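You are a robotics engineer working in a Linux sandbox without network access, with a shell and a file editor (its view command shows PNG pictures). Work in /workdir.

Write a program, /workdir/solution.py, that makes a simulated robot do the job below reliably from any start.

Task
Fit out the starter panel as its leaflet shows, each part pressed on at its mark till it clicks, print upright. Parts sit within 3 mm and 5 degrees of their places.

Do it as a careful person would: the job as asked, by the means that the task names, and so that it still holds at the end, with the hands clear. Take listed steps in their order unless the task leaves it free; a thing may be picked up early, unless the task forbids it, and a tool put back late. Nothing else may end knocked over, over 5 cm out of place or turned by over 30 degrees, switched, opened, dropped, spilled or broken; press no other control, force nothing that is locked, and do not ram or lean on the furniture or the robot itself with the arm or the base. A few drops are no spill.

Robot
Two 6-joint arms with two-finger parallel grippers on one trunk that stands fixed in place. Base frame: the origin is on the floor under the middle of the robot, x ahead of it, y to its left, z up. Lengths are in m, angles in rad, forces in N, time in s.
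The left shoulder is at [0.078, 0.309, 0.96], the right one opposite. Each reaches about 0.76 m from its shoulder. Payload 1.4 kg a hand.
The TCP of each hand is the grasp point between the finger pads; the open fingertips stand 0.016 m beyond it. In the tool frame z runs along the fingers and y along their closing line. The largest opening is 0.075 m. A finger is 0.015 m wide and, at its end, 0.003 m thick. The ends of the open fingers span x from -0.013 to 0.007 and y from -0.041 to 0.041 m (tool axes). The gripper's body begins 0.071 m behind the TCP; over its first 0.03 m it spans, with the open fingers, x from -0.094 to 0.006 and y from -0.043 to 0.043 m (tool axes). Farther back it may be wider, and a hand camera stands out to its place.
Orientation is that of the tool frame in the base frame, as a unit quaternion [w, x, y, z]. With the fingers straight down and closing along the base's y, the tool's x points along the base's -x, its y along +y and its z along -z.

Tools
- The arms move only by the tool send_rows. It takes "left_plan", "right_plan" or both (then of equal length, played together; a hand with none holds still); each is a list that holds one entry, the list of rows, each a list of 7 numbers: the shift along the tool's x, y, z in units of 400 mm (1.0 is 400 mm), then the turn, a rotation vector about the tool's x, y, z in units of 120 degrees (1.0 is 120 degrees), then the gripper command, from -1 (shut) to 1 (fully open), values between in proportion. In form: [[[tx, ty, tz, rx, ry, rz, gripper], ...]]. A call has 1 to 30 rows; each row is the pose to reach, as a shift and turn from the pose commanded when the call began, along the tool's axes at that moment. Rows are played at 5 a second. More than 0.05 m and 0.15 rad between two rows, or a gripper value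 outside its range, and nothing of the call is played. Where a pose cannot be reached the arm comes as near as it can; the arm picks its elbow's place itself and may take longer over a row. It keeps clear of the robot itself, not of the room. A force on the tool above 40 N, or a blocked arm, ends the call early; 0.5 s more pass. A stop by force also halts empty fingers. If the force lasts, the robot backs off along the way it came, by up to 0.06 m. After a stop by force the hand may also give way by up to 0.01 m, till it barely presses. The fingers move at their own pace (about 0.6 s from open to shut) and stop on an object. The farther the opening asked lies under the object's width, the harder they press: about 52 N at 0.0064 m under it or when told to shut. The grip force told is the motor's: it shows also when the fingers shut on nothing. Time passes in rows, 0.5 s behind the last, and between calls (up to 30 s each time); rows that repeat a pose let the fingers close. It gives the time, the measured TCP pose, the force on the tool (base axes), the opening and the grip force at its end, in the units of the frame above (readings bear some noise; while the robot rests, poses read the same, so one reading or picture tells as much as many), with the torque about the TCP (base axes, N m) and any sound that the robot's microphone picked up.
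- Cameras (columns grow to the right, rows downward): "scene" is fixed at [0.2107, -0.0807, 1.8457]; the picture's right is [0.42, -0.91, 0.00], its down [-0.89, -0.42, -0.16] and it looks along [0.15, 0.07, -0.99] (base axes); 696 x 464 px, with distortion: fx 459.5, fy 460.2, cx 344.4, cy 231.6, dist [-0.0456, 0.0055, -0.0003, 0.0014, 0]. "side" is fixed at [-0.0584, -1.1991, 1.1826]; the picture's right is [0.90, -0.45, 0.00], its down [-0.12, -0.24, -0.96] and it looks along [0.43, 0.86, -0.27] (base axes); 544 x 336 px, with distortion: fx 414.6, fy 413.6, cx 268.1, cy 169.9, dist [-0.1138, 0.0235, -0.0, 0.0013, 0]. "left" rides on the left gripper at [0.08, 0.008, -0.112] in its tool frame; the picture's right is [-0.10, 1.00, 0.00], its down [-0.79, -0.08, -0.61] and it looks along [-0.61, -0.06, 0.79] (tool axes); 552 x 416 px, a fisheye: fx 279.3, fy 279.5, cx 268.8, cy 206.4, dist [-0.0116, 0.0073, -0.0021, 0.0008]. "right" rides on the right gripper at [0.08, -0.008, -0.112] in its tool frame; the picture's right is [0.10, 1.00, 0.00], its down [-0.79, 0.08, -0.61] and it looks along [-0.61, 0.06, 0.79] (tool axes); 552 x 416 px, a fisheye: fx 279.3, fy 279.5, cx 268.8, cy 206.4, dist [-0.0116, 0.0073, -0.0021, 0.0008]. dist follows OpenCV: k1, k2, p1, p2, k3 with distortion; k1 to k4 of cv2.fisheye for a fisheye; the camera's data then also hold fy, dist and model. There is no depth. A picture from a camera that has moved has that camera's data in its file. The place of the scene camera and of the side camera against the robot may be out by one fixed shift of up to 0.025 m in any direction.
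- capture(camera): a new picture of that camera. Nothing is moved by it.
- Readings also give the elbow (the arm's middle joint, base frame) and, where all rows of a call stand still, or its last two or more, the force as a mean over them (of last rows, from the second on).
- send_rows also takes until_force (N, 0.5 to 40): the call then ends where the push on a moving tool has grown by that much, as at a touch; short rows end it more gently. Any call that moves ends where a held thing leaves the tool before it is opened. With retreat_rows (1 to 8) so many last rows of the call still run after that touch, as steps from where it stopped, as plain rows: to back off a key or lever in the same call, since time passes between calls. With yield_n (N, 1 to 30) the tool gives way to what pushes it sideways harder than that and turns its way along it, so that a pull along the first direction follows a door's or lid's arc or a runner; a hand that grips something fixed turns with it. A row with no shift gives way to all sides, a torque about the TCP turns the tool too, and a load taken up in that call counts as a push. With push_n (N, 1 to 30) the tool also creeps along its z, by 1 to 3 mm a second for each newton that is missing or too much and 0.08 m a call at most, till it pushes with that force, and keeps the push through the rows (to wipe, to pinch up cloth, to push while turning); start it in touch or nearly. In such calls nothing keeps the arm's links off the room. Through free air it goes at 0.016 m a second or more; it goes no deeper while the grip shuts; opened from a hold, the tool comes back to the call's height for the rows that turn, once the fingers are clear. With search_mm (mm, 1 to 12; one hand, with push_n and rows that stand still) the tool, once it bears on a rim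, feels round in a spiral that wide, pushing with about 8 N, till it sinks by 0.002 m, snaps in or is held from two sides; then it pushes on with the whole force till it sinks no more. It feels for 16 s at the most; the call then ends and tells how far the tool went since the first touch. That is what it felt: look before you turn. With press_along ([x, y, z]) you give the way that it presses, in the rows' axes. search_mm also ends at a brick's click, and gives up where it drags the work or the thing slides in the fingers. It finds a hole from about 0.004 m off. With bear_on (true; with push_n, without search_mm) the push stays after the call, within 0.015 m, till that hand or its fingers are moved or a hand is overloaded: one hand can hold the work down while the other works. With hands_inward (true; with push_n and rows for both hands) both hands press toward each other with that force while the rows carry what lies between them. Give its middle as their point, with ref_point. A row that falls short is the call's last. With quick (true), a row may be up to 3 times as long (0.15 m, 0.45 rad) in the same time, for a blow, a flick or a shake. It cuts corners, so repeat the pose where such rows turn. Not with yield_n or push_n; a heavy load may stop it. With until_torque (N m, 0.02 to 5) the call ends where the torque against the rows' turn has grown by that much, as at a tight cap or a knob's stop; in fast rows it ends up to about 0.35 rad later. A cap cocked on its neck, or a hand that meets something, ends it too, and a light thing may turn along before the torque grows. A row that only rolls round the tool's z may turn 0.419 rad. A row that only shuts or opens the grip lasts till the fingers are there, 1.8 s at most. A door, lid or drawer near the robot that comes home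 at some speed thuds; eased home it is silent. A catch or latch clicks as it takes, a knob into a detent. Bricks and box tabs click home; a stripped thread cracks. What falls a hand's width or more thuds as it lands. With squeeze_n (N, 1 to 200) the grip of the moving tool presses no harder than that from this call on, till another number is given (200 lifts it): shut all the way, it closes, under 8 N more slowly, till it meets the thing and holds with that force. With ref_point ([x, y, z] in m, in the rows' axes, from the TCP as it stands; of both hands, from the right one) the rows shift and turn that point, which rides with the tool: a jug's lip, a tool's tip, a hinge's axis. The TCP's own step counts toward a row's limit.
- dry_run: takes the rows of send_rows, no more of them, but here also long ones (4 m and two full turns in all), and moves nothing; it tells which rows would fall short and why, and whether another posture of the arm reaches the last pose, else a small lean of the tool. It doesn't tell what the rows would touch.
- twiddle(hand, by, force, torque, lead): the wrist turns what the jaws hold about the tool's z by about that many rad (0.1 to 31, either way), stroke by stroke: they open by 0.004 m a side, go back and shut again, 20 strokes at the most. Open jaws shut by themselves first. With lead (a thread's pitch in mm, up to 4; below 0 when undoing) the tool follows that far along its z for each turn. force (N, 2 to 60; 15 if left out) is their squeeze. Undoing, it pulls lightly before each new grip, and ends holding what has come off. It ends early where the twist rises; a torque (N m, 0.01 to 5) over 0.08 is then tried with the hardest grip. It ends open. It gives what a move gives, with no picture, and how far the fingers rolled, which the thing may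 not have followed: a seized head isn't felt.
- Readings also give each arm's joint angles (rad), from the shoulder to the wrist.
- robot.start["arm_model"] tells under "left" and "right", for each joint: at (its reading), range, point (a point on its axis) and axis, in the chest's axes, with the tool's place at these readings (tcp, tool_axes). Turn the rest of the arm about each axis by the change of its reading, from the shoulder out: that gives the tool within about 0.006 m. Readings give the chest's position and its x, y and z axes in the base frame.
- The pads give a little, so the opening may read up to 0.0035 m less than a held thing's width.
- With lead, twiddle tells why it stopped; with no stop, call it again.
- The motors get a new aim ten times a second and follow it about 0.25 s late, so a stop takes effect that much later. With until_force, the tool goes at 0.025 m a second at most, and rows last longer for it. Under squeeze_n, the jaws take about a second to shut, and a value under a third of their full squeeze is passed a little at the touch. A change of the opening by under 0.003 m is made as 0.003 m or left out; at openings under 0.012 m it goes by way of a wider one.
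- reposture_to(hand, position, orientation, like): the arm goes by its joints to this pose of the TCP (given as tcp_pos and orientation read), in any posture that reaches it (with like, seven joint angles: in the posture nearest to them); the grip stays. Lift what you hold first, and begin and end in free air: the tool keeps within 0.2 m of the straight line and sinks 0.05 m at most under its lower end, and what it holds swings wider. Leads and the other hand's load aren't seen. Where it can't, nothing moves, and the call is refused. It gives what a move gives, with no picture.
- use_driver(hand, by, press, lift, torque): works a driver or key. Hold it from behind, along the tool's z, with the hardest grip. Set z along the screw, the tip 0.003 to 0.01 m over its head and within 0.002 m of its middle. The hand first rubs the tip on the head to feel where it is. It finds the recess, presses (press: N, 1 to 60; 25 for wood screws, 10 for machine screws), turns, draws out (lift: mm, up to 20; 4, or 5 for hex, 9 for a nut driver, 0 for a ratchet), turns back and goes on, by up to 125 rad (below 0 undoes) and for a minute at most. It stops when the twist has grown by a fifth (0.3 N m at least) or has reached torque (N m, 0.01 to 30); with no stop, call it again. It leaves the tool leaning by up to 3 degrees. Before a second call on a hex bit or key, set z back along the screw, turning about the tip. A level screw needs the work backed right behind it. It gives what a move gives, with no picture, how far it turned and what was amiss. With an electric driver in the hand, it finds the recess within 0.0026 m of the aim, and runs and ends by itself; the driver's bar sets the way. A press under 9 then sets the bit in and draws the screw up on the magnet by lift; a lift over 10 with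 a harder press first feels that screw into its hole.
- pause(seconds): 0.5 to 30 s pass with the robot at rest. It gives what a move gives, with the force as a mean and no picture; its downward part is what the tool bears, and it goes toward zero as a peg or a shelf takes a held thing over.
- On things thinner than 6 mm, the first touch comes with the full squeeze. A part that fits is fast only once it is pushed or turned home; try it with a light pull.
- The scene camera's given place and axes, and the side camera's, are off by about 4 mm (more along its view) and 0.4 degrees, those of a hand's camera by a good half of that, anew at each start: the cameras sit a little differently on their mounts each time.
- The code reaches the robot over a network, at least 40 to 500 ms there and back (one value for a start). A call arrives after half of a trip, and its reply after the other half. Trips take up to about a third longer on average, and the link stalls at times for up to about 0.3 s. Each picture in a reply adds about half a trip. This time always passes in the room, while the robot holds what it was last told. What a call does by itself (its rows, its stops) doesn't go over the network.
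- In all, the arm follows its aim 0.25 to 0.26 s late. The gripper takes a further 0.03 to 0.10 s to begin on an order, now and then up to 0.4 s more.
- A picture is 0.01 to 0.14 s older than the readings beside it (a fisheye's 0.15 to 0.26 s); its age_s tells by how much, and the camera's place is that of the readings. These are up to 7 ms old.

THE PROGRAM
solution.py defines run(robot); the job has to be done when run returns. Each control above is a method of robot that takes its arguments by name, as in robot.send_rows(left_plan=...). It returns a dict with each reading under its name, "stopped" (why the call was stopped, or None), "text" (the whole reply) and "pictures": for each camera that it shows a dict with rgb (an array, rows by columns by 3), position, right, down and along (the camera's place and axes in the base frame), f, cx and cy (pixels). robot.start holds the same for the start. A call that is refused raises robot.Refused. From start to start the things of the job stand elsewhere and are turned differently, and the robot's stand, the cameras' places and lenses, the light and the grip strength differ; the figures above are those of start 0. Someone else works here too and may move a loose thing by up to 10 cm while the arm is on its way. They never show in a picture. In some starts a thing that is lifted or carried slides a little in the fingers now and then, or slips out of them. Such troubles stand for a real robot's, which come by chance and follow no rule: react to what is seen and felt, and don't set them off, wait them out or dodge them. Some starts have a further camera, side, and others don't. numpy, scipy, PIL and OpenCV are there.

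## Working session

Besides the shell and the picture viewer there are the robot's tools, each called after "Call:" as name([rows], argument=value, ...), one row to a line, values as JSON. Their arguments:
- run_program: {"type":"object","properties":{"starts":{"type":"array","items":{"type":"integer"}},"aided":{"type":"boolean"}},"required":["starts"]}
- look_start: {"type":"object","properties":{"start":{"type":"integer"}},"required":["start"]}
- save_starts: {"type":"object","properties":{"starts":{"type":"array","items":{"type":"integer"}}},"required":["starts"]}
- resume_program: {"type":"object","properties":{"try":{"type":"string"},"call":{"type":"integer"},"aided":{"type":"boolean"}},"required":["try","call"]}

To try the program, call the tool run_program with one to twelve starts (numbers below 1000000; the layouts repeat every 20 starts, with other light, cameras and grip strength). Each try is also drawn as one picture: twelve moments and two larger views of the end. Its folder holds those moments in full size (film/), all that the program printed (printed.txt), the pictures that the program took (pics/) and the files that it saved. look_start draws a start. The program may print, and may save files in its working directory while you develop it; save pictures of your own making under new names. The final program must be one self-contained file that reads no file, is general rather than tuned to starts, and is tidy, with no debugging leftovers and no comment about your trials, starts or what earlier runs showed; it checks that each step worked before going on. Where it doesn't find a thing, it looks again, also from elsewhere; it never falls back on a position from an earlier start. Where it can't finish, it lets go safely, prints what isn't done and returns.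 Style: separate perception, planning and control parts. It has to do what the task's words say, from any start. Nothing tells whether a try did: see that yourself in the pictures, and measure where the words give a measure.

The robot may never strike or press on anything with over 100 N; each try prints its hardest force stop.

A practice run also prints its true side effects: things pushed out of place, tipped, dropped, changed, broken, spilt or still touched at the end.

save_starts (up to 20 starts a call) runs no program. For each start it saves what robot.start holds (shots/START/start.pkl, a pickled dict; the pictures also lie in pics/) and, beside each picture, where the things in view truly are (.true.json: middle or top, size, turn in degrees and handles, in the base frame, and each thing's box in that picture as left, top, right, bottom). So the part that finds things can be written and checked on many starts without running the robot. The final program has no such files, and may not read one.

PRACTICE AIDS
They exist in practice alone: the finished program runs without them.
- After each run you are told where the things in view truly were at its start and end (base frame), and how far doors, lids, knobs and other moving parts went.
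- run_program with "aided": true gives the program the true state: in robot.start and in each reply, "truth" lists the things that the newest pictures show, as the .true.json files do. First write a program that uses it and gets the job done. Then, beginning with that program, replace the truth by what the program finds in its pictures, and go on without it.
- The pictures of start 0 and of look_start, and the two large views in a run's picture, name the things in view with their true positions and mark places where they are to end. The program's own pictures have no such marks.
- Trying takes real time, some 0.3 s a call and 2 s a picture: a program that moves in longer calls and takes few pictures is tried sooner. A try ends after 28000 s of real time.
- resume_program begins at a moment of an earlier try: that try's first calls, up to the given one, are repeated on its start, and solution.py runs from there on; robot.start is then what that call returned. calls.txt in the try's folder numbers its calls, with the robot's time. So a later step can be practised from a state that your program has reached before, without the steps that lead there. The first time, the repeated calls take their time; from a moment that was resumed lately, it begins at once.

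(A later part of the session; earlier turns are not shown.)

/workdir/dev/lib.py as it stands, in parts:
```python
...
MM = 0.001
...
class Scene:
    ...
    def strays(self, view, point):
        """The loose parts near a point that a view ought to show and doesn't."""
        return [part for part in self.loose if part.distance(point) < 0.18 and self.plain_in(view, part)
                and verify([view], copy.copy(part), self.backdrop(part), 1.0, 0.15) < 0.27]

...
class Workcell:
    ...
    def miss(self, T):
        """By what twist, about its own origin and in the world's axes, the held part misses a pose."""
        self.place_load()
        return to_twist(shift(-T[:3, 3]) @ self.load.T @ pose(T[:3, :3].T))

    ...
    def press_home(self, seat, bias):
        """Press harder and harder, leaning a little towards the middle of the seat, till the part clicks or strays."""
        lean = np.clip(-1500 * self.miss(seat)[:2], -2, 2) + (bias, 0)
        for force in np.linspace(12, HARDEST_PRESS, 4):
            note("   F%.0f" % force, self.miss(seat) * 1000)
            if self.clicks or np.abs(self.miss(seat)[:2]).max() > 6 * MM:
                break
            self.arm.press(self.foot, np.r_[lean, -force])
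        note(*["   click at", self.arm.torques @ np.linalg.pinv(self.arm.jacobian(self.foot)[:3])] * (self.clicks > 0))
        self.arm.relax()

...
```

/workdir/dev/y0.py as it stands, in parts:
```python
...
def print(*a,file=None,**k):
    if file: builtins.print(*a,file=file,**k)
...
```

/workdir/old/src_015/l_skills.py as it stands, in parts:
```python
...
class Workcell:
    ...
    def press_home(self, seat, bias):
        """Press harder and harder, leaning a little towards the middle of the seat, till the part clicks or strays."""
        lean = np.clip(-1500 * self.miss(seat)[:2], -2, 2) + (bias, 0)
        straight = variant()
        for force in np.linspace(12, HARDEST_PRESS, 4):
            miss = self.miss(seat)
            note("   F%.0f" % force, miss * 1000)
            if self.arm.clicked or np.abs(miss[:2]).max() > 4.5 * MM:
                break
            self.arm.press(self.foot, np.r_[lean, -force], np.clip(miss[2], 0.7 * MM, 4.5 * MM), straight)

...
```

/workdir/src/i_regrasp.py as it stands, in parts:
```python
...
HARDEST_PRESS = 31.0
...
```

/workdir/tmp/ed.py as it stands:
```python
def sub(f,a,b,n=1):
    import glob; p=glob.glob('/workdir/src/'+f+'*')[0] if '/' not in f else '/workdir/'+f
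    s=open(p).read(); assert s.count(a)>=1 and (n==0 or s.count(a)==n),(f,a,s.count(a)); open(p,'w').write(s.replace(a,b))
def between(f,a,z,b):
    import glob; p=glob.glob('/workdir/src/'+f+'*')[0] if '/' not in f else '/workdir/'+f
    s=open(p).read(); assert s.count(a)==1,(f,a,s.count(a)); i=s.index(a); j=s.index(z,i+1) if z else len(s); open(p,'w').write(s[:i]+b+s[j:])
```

```bash
cd /workdir/tmp && python - <<'E'
from ed import *
sub('l_','''        """Press harder and harder, leaning a little towards the middle of the seat, till the part clicks or strays."""
''','''        """Press harder and harder, leaning a little towards the middle of the seat, till the part clicks or strays.
        A part that still stands on the rim is spared the hardest press, under which it could slam down."""
''')
sub('l_','''            if self.clicks or np.abs(self.miss(seat)[:2]).max() > 6 * MM:
                break
''','''            miss = self.miss(seat)
            if self.clicks or np.abs(miss[:2]).max() > 6 * MM or force == HARDEST_PRESS and miss[2] > 4 * MM:
                break
''')
E
cd /workdir; python -c "
import numpy as np; print(np.linspace(12,31.0,4)[-1]==31.0)"; cat src/h_planning.py src/i_regrasp.py
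```

```text
True


# =============================================================================
# Planning: room for the hand, ways through the air, viewpoints and grasps
# =============================================================================

PAD = np.array([0.5, 0, 10]) * MM
PAD_POINTS = np.array([(x, 0, z) for z in (15, 12, 9, 6, 3, 0) for x in np.linspace(max(z - 19, -10), 5, 4)]) * MM
HAND_MARGINS = HAND_RADII + 0.04 * np.maximum(np.linalg.norm(HAND_CENTRES - PAD, axis=1) - 0.01, 0)
BEAM_MARGINS = HAND_RADII + np.where(HAND_CENTRES[:, 0] > 0.02, 5 * MM, 15 * MM)
HAND_CAMERA = np.array([0.08, 0, -0.112])
LINE_OF_SIGHT = unit(PAD - HAND_CAMERA)


def carry(T, points):
    """Points of a frame as the world sees them, for a batch of that frame's poses."""
    return points @ np.swapaxes(T[..., :3, :3], -1, -2) + T[..., None, :3, 3]


def hand_centres(tools, gaps):
    return carry(tools, HAND_CENTRES + np.multiply.outer(gaps, HAND_SIDES[:, None] * Y / 2))


def finger_edges(tools, gaps):
    """Points along the edges of the fingers' inner faces."""
    return carry(tools, FINGER_EDGES * (1, 0, 1) + np.multiply.outer(gaps, FINGER_EDGES * Y / 2))


def room(centres, radii, bodies, enough=0.03):
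    """For each set of spheres, the least distance to the bodies, counted up to `enough`."""
    least = np.full(centres.shape[:-1], enough)
    points, radii, flat = centres.reshape(-1, 3), np.broadcast_to(radii, least.shape).ravel(), least.reshape(-1)
    bottoms = points[:, 2] - radii - enough
    for body in bodies:
        corners = body.corners
        low, high = corners.min(0), corners.max(0)
        near = np.flatnonzero(bottoms < high[2])
        for k in (0, 1):
            near = near[np.abs(points[near, k] - (low[k] + high[k]) / 2) - radii[near] < enough + (high[k] - low[k]) / 2]
        if len(near):
            flat[near] = np.minimum(flat[near], body.distance(points[near]) - radii[near])
    return least.min(-1)


class Space:
    """What one arm has to keep clear of."""

    def __init__(self, calibration, obstacles):
        self.calibration, self.obstacles = calibration, obstacles

    def spheres(self, q, gaps):
        """The arm's spheres in the world, their radii, and their room from the robot's own body."""
        kinematics = self.calibration.kinematics
        links, radii = kinematics.link_spheres(q)
        nominal = kinematics.forward(q)
        centres = np.concatenate([hand_centres(nominal, gaps), links], 1)
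        own = room(centres, np.r_[BEAM_MARGINS, radii + 5 * MM], [Body(SHOULDER_BEAM, pose())])
        return carry(self.calibration.tool(q) @ np.linalg.inv(nominal), centres), np.r_[HAND_MARGINS, radii], own

    def clearance(self, q, gap, load=None):
        """Room round the arm, and round a load (a body in the tool frame), for a batch of readings."""
        centres, radii, own = self.spheres(q, gap)
        if load is not None:
            points = apply(load.T, load.shape.edge_points[::3])
            centres = np.concatenate([centres, carry(self.calibration.tool(q), points)], 1)
            radii = np.r_[radii, np.zeros(len(points))]
        return np.minimum(own + 0.01, room(centres, radii, self.obstacles + [BOARD, TABLE], 0.04))

    def raised(self, q, height):
        """Readings that have the hand higher and drawn in a little, turned as little as may be."""
        weights = np.array([1, 1, 1, 0.1, 0.1, 0.1])[:, None]
        for _ in range(3):
            jacobian = self.calibration.kinematics.jacobian(q, PAD) * weights
            stiff = 1e-3 + 3e-4 / np.maximum(np.minimum(q - JOINT_LOW, JOINT_HIGH - q), 0.01) ** 2
            step = np.linalg.solve(jacobian.T @ jacobian + np.diag(stiff), jacobian[2] * height / 3)
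            q = np.clip(q + step, JOINT_LOW + 0.05, JOINT_HIGH - 0.05)
        return q

    def route(self, start, goal, gap, load=None):
        """Waypoints of a short way with room to spare, or None."""
        def tips(q):
            return carry(self.calibration.kinematics.forward(q), np.array([PAD, (0.08, 0, -0.11), (-0.09, 0, -0.06)]))

        def shortfall(points):
            q = np.vstack([np.linspace(a, b, int(np.abs(b - a).max() / 0.04) + 2) for a, b in zip(points, points[1:])])
            away = np.linalg.norm(tips(q)[:, None] - tips(ends), axis=-1).max(-1)
            wanted = np.minimum((at_ends - 2 * MM + 0.15 * away).min(1), 0.028)
            clearance = self.clearance(q, gap, load)
            return (wanted - clearance).max(), clearance.min()

        ends = np.array([start, goal])
        at_ends = self.clearance(ends, gap, load)
        ups, downs = ([self.raised(q, height) for height in (0.03, 0.07, 0.12, 0.2)] for q in ends)
        ways = [[]] + [[q] for q in ups + downs] + [[a, b] for a in ups for b in downs]
        random = np.random.default_rng(0)
        detours = []
        for _ in range(60):
            a, b = ups[random.integers(3)], downs[random.integers(3)]
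            middle = self.raised(a + random.random(6) * (b - a) + random.normal(0, 0.3, 6), 0.05)
            detours += [[a, middle, b], [middle]]
        best = (np.inf, None)
        for group in (ways, detours):
            for way in sorted(group, key=lambda way: np.abs(np.diff([start, *way, goal], axis=0)).max(1).sum()):
                lack, least = shortfall([start, *way, goal])
                if lack <= 0:
                    return [*way, goal]
                if lack < best[0] and least > min(at_ends.min(), 0.012) - 4 * MM:
                    best = (lack, [*way, goal])
        return best[1]

    def viewpoints(self, point, distance, gap=FULL_GAP):
        """Readings from which the camera sees a point clear of the fingers, and the lines of sight."""
        sight = unit(np.array([-0.22, 0, 1]))
        T = np.tile(np.eye(4), (len(VIEW_TURNS), 1, 1))
        T[:, :3, :3] = VIEW_TURNS
        T[:, :3, 3] = point - VIEW_TURNS @ (distance * sight + self.calibration.mount[:3, 3])
        q = self.calibration.joints(T)
        keep = np.flatnonzero(joint_slack(q) > 0.08)
        if len(keep):
            keep = keep[self.clearance(q[keep], gap) > 0.025]
        return q[keep], VIEW_TURNS[keep] @ sight


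VIEW_TURNS = np.array([about(Z, heading) @ about(X, 180 - lean) @ about(Z, roll)
                       for lean in (0, 15, 30, 45) for heading in range(0, 360, 30 if lean else 360)
                       for roll in range(0, 360, 30)])


# Joints stick and then slip by at least a certain step, and end that step with some scatter.
LEAST_STEPS = np.array([1.5, 9, 8, 4, 5, 4]) * 0.001
STEP_SCATTER = np.array([1.3, 3, 4, 2.5, 1.7, 1.7]) * 0.001
JOINT_SETS = np.array(list(itertools.product((0, 1), repeat=6)))
SHOULDER, LIGHT_JOINTS = np.eye(6)[1], np.array([1, 0, 0, 1, 1, 0])
PLAIN_WEIGHTS = np.diag([1, 1, 1, 0.04, 0.04, 0.04])


def plan_nudge(jacobian, error):
    """The joint steps that best make up a small error; the fewer joints move, the less it scatters."""
    steps = np.linalg.pinv(jacobian * JOINT_SETS[:, None]) @ error * JOINT_SETS
    steps = np.sign(steps) * np.clip(np.abs(steps), LEAST_STEPS, 0.05)
    misses = ((error - steps @ jacobian.T) ** 2).sum(1) + 0.6 * JOINT_SETS @ ((STEP_SCATTER * jacobian) ** 2).sum(0)
    return steps[misses.argmin()]


def sliding_weights(jacobian, height, levers):
    """Weights for a twist that count how far a point ends off sideways when the shoulder has made up its height."""
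    weights = np.diag([1.0, 1, height, *levers])
    weights[:2, 2] = -jacobian[:2, 1] / jacobian[2, 1]
    return weights


class Grasps:
    """All the ways to pinch one kind of part: tool poses in its frame, widths, and how poor each hold is."""

    def __init__(self, shape):
        self.shape = shape
        self.lo, self.hi = shape.lo[:shape.solids], shape.hi[:shape.solids]
        volumes = (self.hi - self.lo).prod(1)
        self.balance = volumes @ (self.lo + self.hi) / 2 / volumes.sum()
        found, spacing = [], min(3 * MM, shape.size.min() / 6)
        for axis in range(3):
            first = np.roll(np.eye(3), axis - 1, 0)
            turns = np.array([about(np.eye(3)[axis], angle) @ first @ about(Z, flip)
                              for angle in np.arange(0, 360, 7.5 if axis == 1 else 15) for flip in (0, 180)])
            tried = []
            for index in np.flatnonzero(volumes > 0.22 * volumes.max()):
                unserved = turns
                for inset in (9.5 * MM, 4.5 * MM):
                    served = np.zeros(len(unserved), bool)
                    for place in self._pad_places(index, axis, inset):
                        if len(unserved) and all(np.abs(place - other).max() > spacing for other in tried):
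                            tried.append(place)
                            found.append(self._pinch(axis, place, unserved))
                            served |= np.isfinite(found[-1][2])
                    unserved = unserved[~served | (axis == 1) & (unserved[:, 2, 2] < -0.65)]
        T, width, cost = (np.concatenate(column) for column in zip(*found))
        self.T, self.width, self.cost = (column[np.isfinite(cost)] for column in (T, width, cost))

    def _pad_places(self, index, axis, inset):
        """Spots on a box's faces across an axis: in their middle, as near to each side as a fingertip gets when
        the part lies on that side, and on the rims of a narrow face, where a finger is clear of the next part."""
        low, high = self.lo[index], self.hi[index]
        spots = [[(a + b) / 2, a + inset, b - inset] + [a, b] * int(b - a < 13 * MM) for a, b in zip(low, high)]
        spots[axis] = [0]
        return map(np.array, itertools.product(*spots))

    def _pinch(self, axis, place, turns):
        plane = [k for k in range(3) if k != axis]
        T = np.array([pose(R, place - R @ PAD) for R in turns])
        pads = carry(T, PAD_POINTS)[:, :, None, plane]
        covered = ((pads > self.lo[:, plane]) & (pads < self.hi[:, plane])).all(3)
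        upper = np.where(covered, self.hi[:, axis], -1).max(2)
        lower = np.where(covered, self.lo[:, axis], 1).min(2)
        top, bottom = upper.max(1, keepdims=True), lower.min(1, keepdims=True)
        contact = ((upper > top - MM) & (lower < bottom + MM)).mean(1)
        T[:, axis, 3] = (top + bottom)[:, 0] / 2
        width = (top - bottom)[:, 0]
        clear = room(hand_centres(T, width + 16 * MM), HAND_MARGINS, [Body(self.shape, pose())], 8 * MM)
        x, _, z = np.moveaxis(carry(np.linalg.inv(T), self.shape.corners) - HAND_CAMERA, -1, 0)
        unseen = (np.abs(np.arctan2(-x, z) - 0.45) > 0.48).mean(1)
        cost = (1.5 * (1 - contact) + 15 * np.linalg.norm((place - self.balance)[plane]) + 2 * np.exp(-clear / (2 * MM))
                + 4 * unseen * (self.shape.radius > 0.08))
        return T, width, np.where((contact > 0.3) & (clear > 0.9 * MM) & (width > 5 * MM) & (width < 60 * MM), cost, np.inf)


@functools.lru_cache(maxsize=None)
def grasps_of(kind):
    return Grasps(kind.shape)


# =============================================================================
# Planning: which hand takes a part how, and where it sets it down to take it anew
# =============================================================================

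HOVER = 0.05
JAW_ROOM, SHOULDER_ROOM, FINGER_SLIP = 14 * MM, 4 * MM, 3 * MM
HARDEST_PRESS = 31.0

# `reach` is the tool's pose in the part's frame before the fingers shut, `grasp` after.
Hold = collections.namedtuple("Hold", "hand reach opening grasp width")
Move = collections.namedtuple("Move", "part hold destination pressing cost")

# Fingers that come in askew turn the part square as they shut: (degrees, change of the tool's pose).
SKEWS = [(0, pose())] + [(abs(angle), shift(PAD) @ pose(about(axis, angle)) @ shift(-PAD))
                         for axis in (X, Z) for angle in (-18, -9, 9, 18)]


def way_out(tools):
    """Upwards, as nearly as the open fingers can leave a part that way."""
    closing = tools[..., :3, 1]
    return unit(Z - closing * closing[..., 2:])


def approach(part, hold, height, aside):
    """A tool pose on the way to a hold: so high over it, and so far towards the part's top."""
    tool = part.T @ shift(aside * Z) @ hold.reach
    return shift(height * way_out(tool)) @ tool


class Planner:
    """Finds the easiest chain of picks and set-downs that brings one part to a goal."""

    MOVE_COST, MOST_ASKEW = 2.0, np.radians(6)

    def __init__(self, calibrations, obstacles, part, hold=None):
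        """`hold` tells how the part is in a hand already."""
        self.spaces = {hand: Space(calibrations[hand], obstacles) for hand in HANDS}
        self.obstacles, self.part, self.hold, self.grasps = obstacles, part, hold, grasps_of(part.kind)
        self.attitude = max(ATTITUDES, key=lambda attitude: attitude[2] @ part.T[2, :3])

    def strain(self, hand, tools, widths, pressing=False, grace=0.0, degrees=0):
        """How awkward each tool pose is for an arm; infinite where it can't be had.  A hold that is already chosen
        gets a `grace` of room, and isn't blamed for being like one that came to nothing."""
        space = self.spaces[hand]
        calibration, openings = space.calibration, self._opening(widths, degrees)
        strain = np.full(len(tools), np.inf)
        index = np.flatnonzero((tools[:, 2, 2] < -0.25) & (np.abs(tools[:, 2, 1]) < 0.7))
        above = tools[index]
        above[:, :3, 3] += HOVER * way_out(above)
        q, q_above = calibration.joints(tools[index]), calibration.joints(above)
        slack = np.minimum(joint_slack(q), joint_slack(q_above) + 0.03)
        if pressing:
            aims = q - HARDEST_PRESS * calibration.jacobian(q, PAD)[:, 2] / JOINT_STIFFNESS
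            slack = np.minimum(slack, joint_slack(aims) + 0.08)
        keep = slack > (0.03 if grace else 0.09)
        if keep.any():
            index, q, q_above, slack = index[keep], q[keep], q_above[keep], slack[keep]
            centres, radii, own = space.spheres(q, openings[index])
            near = own < 0.03
            if near.any():
                own[near] = np.minimum(own[near], space.spheres(q_above[near], openings[index][near])[2])
            ground = room(centres, radii, [BOARD, TABLE], 0.012)
            things = np.minimum(np.maximum(own, own / 4), room(centres, radii, self.obstacles, 0.018))
            cost = np.exp(-ground / (3 * MM)) + 2 * np.exp(-slack / 0.15) + 6 * (1 + tools[index, 2, :3] @ LINE_OF_SIGHT) ** 2
            lean = 1 + tools[index, 2, 2]
            if pressing:
                edges = finger_edges(tools[index], widths[index])
                things = np.minimum(things, room(edges, 0.5 * MM, self.obstacles, 0.018))
                ground = np.minimum(ground, room(edges - FINGER_SLIP * Z, MM, self.obstacles, 0.012))
                cost += 5 * lean + 70 * lean ** 2 + 3 * np.exp((JOINT_LOW[2] - q[:, 2]) / 0.3)
            else:
                hidden = room(carry(tools[index], np.linspace(HAND_CAMERA, PAD, 10)[1:-1]), 0, self.obstacles, 3 * MM) < 2 * MM
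                cost += 1.5 * lean + 3 * hidden
            for tried in [] if grace else self.part.tried:
                cost += 3 * (np.abs(carry(tools[index] - tried, np.array([PAD, HAND_CAMERA]))).max((1, 2)) < 0.025)
            lack = np.maximum(np.maximum(-ground, 0.5 * MM - things), 0)
            cost += 2.5 * np.exp(-things / (4 * MM)) + 6 * lack / MM
            strain[index] = np.where(lack < grace + (0.2 if pressing else 1.2) * MM, cost, np.inf)
        return strain

    def allows(self, hold):
        """Whether a hold, chosen earlier, will still do."""
        tools, widths = (self.part.T @ hold.reach)[None], np.array([hold.opening - JAW_ROOM])
        return np.isfinite(self.strain(hold.hand, tools, widths, grace=2 * MM)[0])

    def can_press(self, seat):
        """Whether the part can be pressed on as it lies in the hand."""
        return np.isfinite(self._first_move(seat[None], None, 0, True).cost)

    def _table(self, hand, poses, columns, pressing=False):
        """Strain of the chosen grasps (a mask) on the part at each pose."""
        table = np.full((len(poses), len(self.grasps.T)), np.inf, np.float32)
        index = np.flatnonzero(np.broadcast_to(columns, len(self.grasps.T)))
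        batch = 2500 // (len(index) + 1) + 1
        for first in range(0, len(poses) if len(index) else 0, batch):
            tools = poses[first:first + batch, None] @ self.grasps.T[index]
            widths = np.tile(self.grasps.width[index], len(tools))
            table[first:first + batch, index] = self.strain(hand, tools.reshape(-1, 4, 4), widths, pressing).reshape(len(tools), -1)
        if pressing:
            table += 80 * np.hypot(*carry(self.grasps.T, PAD[None])[:, 0, :2].T)
        return table

    def picks(self):
        """For each hand and grasp, the cost of taking the part from where it is, and the skew to do it with."""
        picks = {}
        for hand in HANDS:
            costs = []
            for degrees, skew in SKEWS:
                tools, openings = self.part.T @ self.grasps.T @ skew, self._opening(self.grasps.width, degrees)
                cost = self.strain(hand, tools, self.grasps.width, degrees=degrees) + self.grasps.cost + self.MOVE_COST
                index = np.flatnonzero(np.isfinite(cost))
                if degrees and len(index):
                    clear = room(hand_centres(tools[index], openings[index]), HAND_MARGINS, [self.part], 5 * MM)
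                    cost[index] += np.where(clear > 1.5 * MM, 1.5 + 0.1 * degrees + 2 * np.exp(-clear / (2 * MM)), np.inf)
                costs.append(cost)
            picks[hand] = np.min(costs, 0), np.argmin(costs, 0)
        return picks

    @staticmethod
    def _opening(width, degrees):
        return np.minimum(width + JAW_ROOM + 0.4 * MM * degrees, FULL_GAP)

    @property
    def easiest_pick(self):
        return self.MOVE_COST if self.hold else min(costs.min() for costs, _ in self.picks.values())

    def easiest_press(self, hand, seat):
        return self._table(hand, self._twins(seat), True, True).min()

    def _twins(self, T):
        """The poses in which the part looks the same as in this one."""
        return np.array([T, T @ HALF_TURN][:1 + self.part.kind.symmetric])

    def _usable(self, hand):
        """The grasps that a first move may have."""
        return False if self.hold else np.isfinite(self.picks[hand][0])

    def _first_move(self, poses, tables, to_go, pressing):
        """The best move to one of some poses, each with a cost that is still to come."""
        if self.hold:
            widths, grace = np.full(len(poses), self.hold.width), (1 if pressing else 3) * MM
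            costs = to_go + self.strain(self.hold.hand, poses @ self.hold.grasp, widths, pressing, grace)
            if pressing and np.abs(self.hold.grasp[:3, 1]).max() < np.cos(self.MOST_ASKEW):
                costs += np.inf
            return Move(self.part, self.hold, poses[costs.argmin()], pressing, costs.min() + self.MOVE_COST)
        moves = []
        for hand, (picks, skews) in self.picks.items():
            costs = picks + tables[hand] + to_go[:, None]
            row, column = np.unravel_index(costs.argmin(), costs.shape)
            grasp, width, (degrees, skew) = self.grasps.T[column], self.grasps.width[column], SKEWS[skews[column]]
            hold = Hold(hand, grasp @ skew, self._opening(width, degrees), grasp, width)
            moves.append(Move(self.part, hold, poses[row], pressing, costs.min()))
        return min(moves, key=lambda move: move.cost)

    def resting_poses(self, attitudes, count=12):
        """Poses on free spots of the board, and their costs for being cramped or for having been tried."""
        shape = self.part.shape
        spots = np.array([(side * x, y, BOARD_Z) for side in SIDES
                          for x in np.arange(0.135, 0.331, 0.015) for y in np.arange(-0.165, 0.1, 0.015)])
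        free = room(spots[:, None] + 0.01 * Z, 0, self.obstacles, 0.1)
        merit = np.minimum(free, 0.08) - 0.1 * remoteness(spots)
        poses = []
        for number in range(count):
            spot = spots[merit.argmax()]
            merit[np.linalg.norm(spots - spot, axis=1) < 0.07] = -1
            for attitude, yaw in itertools.product(attitudes, range(10 * (number % 3), 360, 30)):
                T = pose(about(Z, yaw) @ attitude, spot) @ shift(-shape.middle)
                poses.append(shift((BOARD_Z - apply(T, shape.corners)[:, 2].min()) * Z) @ T)
        poses = np.array(poses)
        points = carry(poses, shape.edge_points[::3])
        gaps = room(points, 0, self.obstacles)
        keep = (gaps > 8 * MM) & (BOARD.distance(points * (1.01, 1.02, 0) + BOARD_Z * Z).max(1) < 0.1 * MM)
        keep[gaps.argmax()] = True
        costs = 3 * np.exp(-gaps / (8 * MM))
        for spot in self.part.balked:
            costs += 8 * (np.linalg.norm(points - spot, axis=2).min(1) < 0.03)
        for T in self.part.visited:
            for twin in self._twins(T):
                costs += 4 * (np.abs(points - apply(twin, shape.edge_points[::3])).max((1, 2)) < 0.02)
        return poses[keep], costs[keep]

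    def towards(self, seat):
        """The next move that brings the part towards being pressed on at a seat; its cost is infinite if none does."""
        goals = self._twins(seat)
        ends = {hand: self._table(hand, goals, True, True) for hand in HANDS}
        best = self._first_move(goals, ends, np.zeros(len(goals)), True)
        floor = min(ends[hand].min() for hand in HANDS) + self.easiest_pick
        detour = self.MOVE_COST + max(len(self.part.visited) - 3, 0)
        for stops, attitudes in ((1, ATTITUDES[:1]), (2, [np.eye(3), self.attitude]), (3, ATTITUDES[:5])):
            if np.isinf(floor) or best.cost < floor + stops * (detour + 2.5):
                break
            poses, cramped = self.resting_poses(attitudes)
            tables = {hand: self._table(hand, poses, self._usable(hand) | np.isfinite(ends[hand]).any(0) | (stops > 1))
                      for hand in HANDS}
            ahead = {hand: ends[hand].min(0) for hand in HANDS}
            for _ in range(stops):
                to_go = cramped + detour + np.min([(tables[hand] + (self.grasps.cost + ahead[hand])).min(1) for hand in HANDS], 0)
                ahead = {hand: np.minimum(ahead[hand], (tables[hand] + to_go[:, None]).min(0)) for hand in HANDS}
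            best = min(best, self._first_move(poses, tables, to_go, False), key=lambda move: move.cost)
        return best

    def aside(self, seat):
        """The move that sets the part down on a free and handy spot, standing if it can, and not next to a seat."""
        poses, costs = self.resting_poses([np.eye(3), self.attitude])
        tables = {hand: self._table(hand, poses, self._usable(hand)) for hand in HANDS}
        spots = poses[:, :3, 3]
        costs += 10 * remoteness(spots) + 5 * (poses[:, 2, 2] < 0.9) + 30 * np.maximum(0.18 - np.linalg.norm(spots - seat[:3, 3], axis=1), 0)
        return self._first_move(poses, tables, costs, False)

    def onward(self, step):
        """Towards a step's seat if the part is the one for it, but onto it only once its print has been read; else aside."""
        move = self.towards(step.seat) if self.part.kind is step.kind else None
        return move if move and (self.part.print_known or not move.pressing) else self.aside(step.seat)


def remoteness(points):
    """How far points are from the places beside the panel where the hands work best."""
    return np.hypot(np.abs(points[:, 0]) - 0.22, points[:, 1] + 0.03)


def plan_seat(scene, step, seat):
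    """A seat on a rail as it suits the part to its left, and how much farther left the part could go."""
    if seat[2, 3] > 2 * RAIL_SEAT * MM:
        return seat, np.inf
    edges = [(part.corners[:, 0].max() + apply(part.step.seat, part.shape.high)[0]) / 2
             for part in scene.fitted if abs(part.middle[1] - seat[1, 3]) < 0.02 and part.middle[0] < seat[0, 3]]
    limit = max(edges + [FIXED_STOP[1] * MM]) - apply(seat, step.kind.shape.corners)[:, 0].min()
    aside = np.clip(limit + 0.1 * MM, -0.3 * MM, 0.9 * MM)
    return shift(aside * X) @ seat, aside - limit


def plan_step(calibrations, scene, step, spared=()):
    """The next move for a step of the leaflet, or None.  It may be that of another part: one that is in the
    way, or that this step would shut in.  `spared` are parts that were already moved for such a reason."""
    def planner(part, *without, more=()):
        return Planner(calibrations, scene.obstacles(part, *without) + list(more), part)

    def shut_in(other):
        return planner(other, more=[ghost]).easiest_pick > max(planner(other).easiest_pick + 1, 6)

    def hinders(other, part):
        hand, rest = HANDS[int(part.middle[0] > 0)], [loose for loose in scene.loose if loose is not other]
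        return planner(part, *rest).easiest_press(hand, seat) > planner(part, *scene.loose).easiest_press(hand, seat) + 5

    def first_aside(parts):
        moves = (planner(part).aside(seat) for part in parts)
        return next((move for move in moves if np.isfinite(move.cost)), None)

    kind, seat = step.kind, step.seat
    ghost = Body(kind.shape, seat)
    others = [part for part in scene.loose if part not in spared]
    candidates = [part for part in scene.loose if overlap(part, [ghost]) > MM] or [part for part in scene.loose if part.kind is kind]
    if not candidates:
        return None
    move = first_aside(other for other in nearby(ghost, others, 0.12) if other.kind is not kind and shut_in(other))
    if move:
        return move
    move = min((planner(part).onward(step) for part in candidates), key=lambda move: move.cost + 10 * (not move.part.print_known))
    if not (move.pressing and move.cost < 12):
        move = first_aside(other for other in nearby(ghost, others, 0.15) if other is not move.part and hinders(other, move.part)) or move
    if np.isfinite(move.cost):
        return move
    crowd = [(np.isinf(planner(part, other).easiest_pick), other.distance(part.middle), other)
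             for part in candidates for other in nearby(part, others, 0.08) + nearby(ghost, others, 0.15) if other is not part]
    return first_aside(other for *_, other in sorted(crowd, key=lambda entry: entry[:2]))
```

```bash
cd /workdir && python dev/final.py && python -m py_compile solution.py && grep -n "truth\|open(\|pickle\|note\b" solution.py; head -60 solution.py; cp solution.py old/final_031.py; rm -rf old/src_031; cp -r src old/src_031; df -h /workdir | tail -1
```

```text
unused ['_', 'run']
undefined set()
2466 lines; longest 141 ; >120: 41
"""Fits out the starter panel as its leaflet shows.

Perception finds the panel, learns from it how far the arms' readings are out, and finds the parts by fitting box
models to the hand cameras' pictures.  Planning chooses a hand and a grasp for each part, and where to set it down
first if it has to be stood up, turned or handed over.  Control steers the soft arms by sight, presses each part
on till it is heard to click, and looks again after anything that goes wrong.
"""

import collections
import contextlib
import copy
import functools
import itertools
import re

import cv2
import numpy as np
from scipy.spatial.transform import Rotation

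MM = 0.001
HANDS = ("left", "right")
X, Y, Z = np.eye(3)


# =============================================================================
# Geometry.  Poses are 4 x 4 matrices; a twist is (shift, rotation vector).
# =============================================================================

def turn(vector):
    return cv2.Rodrigues(np.asarray(vector, float))[0]


def about(axis, degrees):
    return turn(np.asarray(axis) * np.radians(degrees))


def rotvec(R):
    return Rotation.from_matrix(R).as_rotvec()


def pose(R=np.eye(3), p=(0, 0, 0)):
    T = np.eye(4)
    T[:3, :3], T[:3, 3] = R, p
    return T


def shift(p):
    return pose(p=p)


def inverse(T):
    return pose(T[:3, :3].T, -T[:3, :3].T @ T[:3, 3])


def apply(T, points):
    return np.asarray(points) @ T[:3, :3].T + T[:3, 3]


def from_twist(twist):
    return pose(turn(twist[3:]), twist[:3])
/dev/vda        252G   16G   66G  20% /
```

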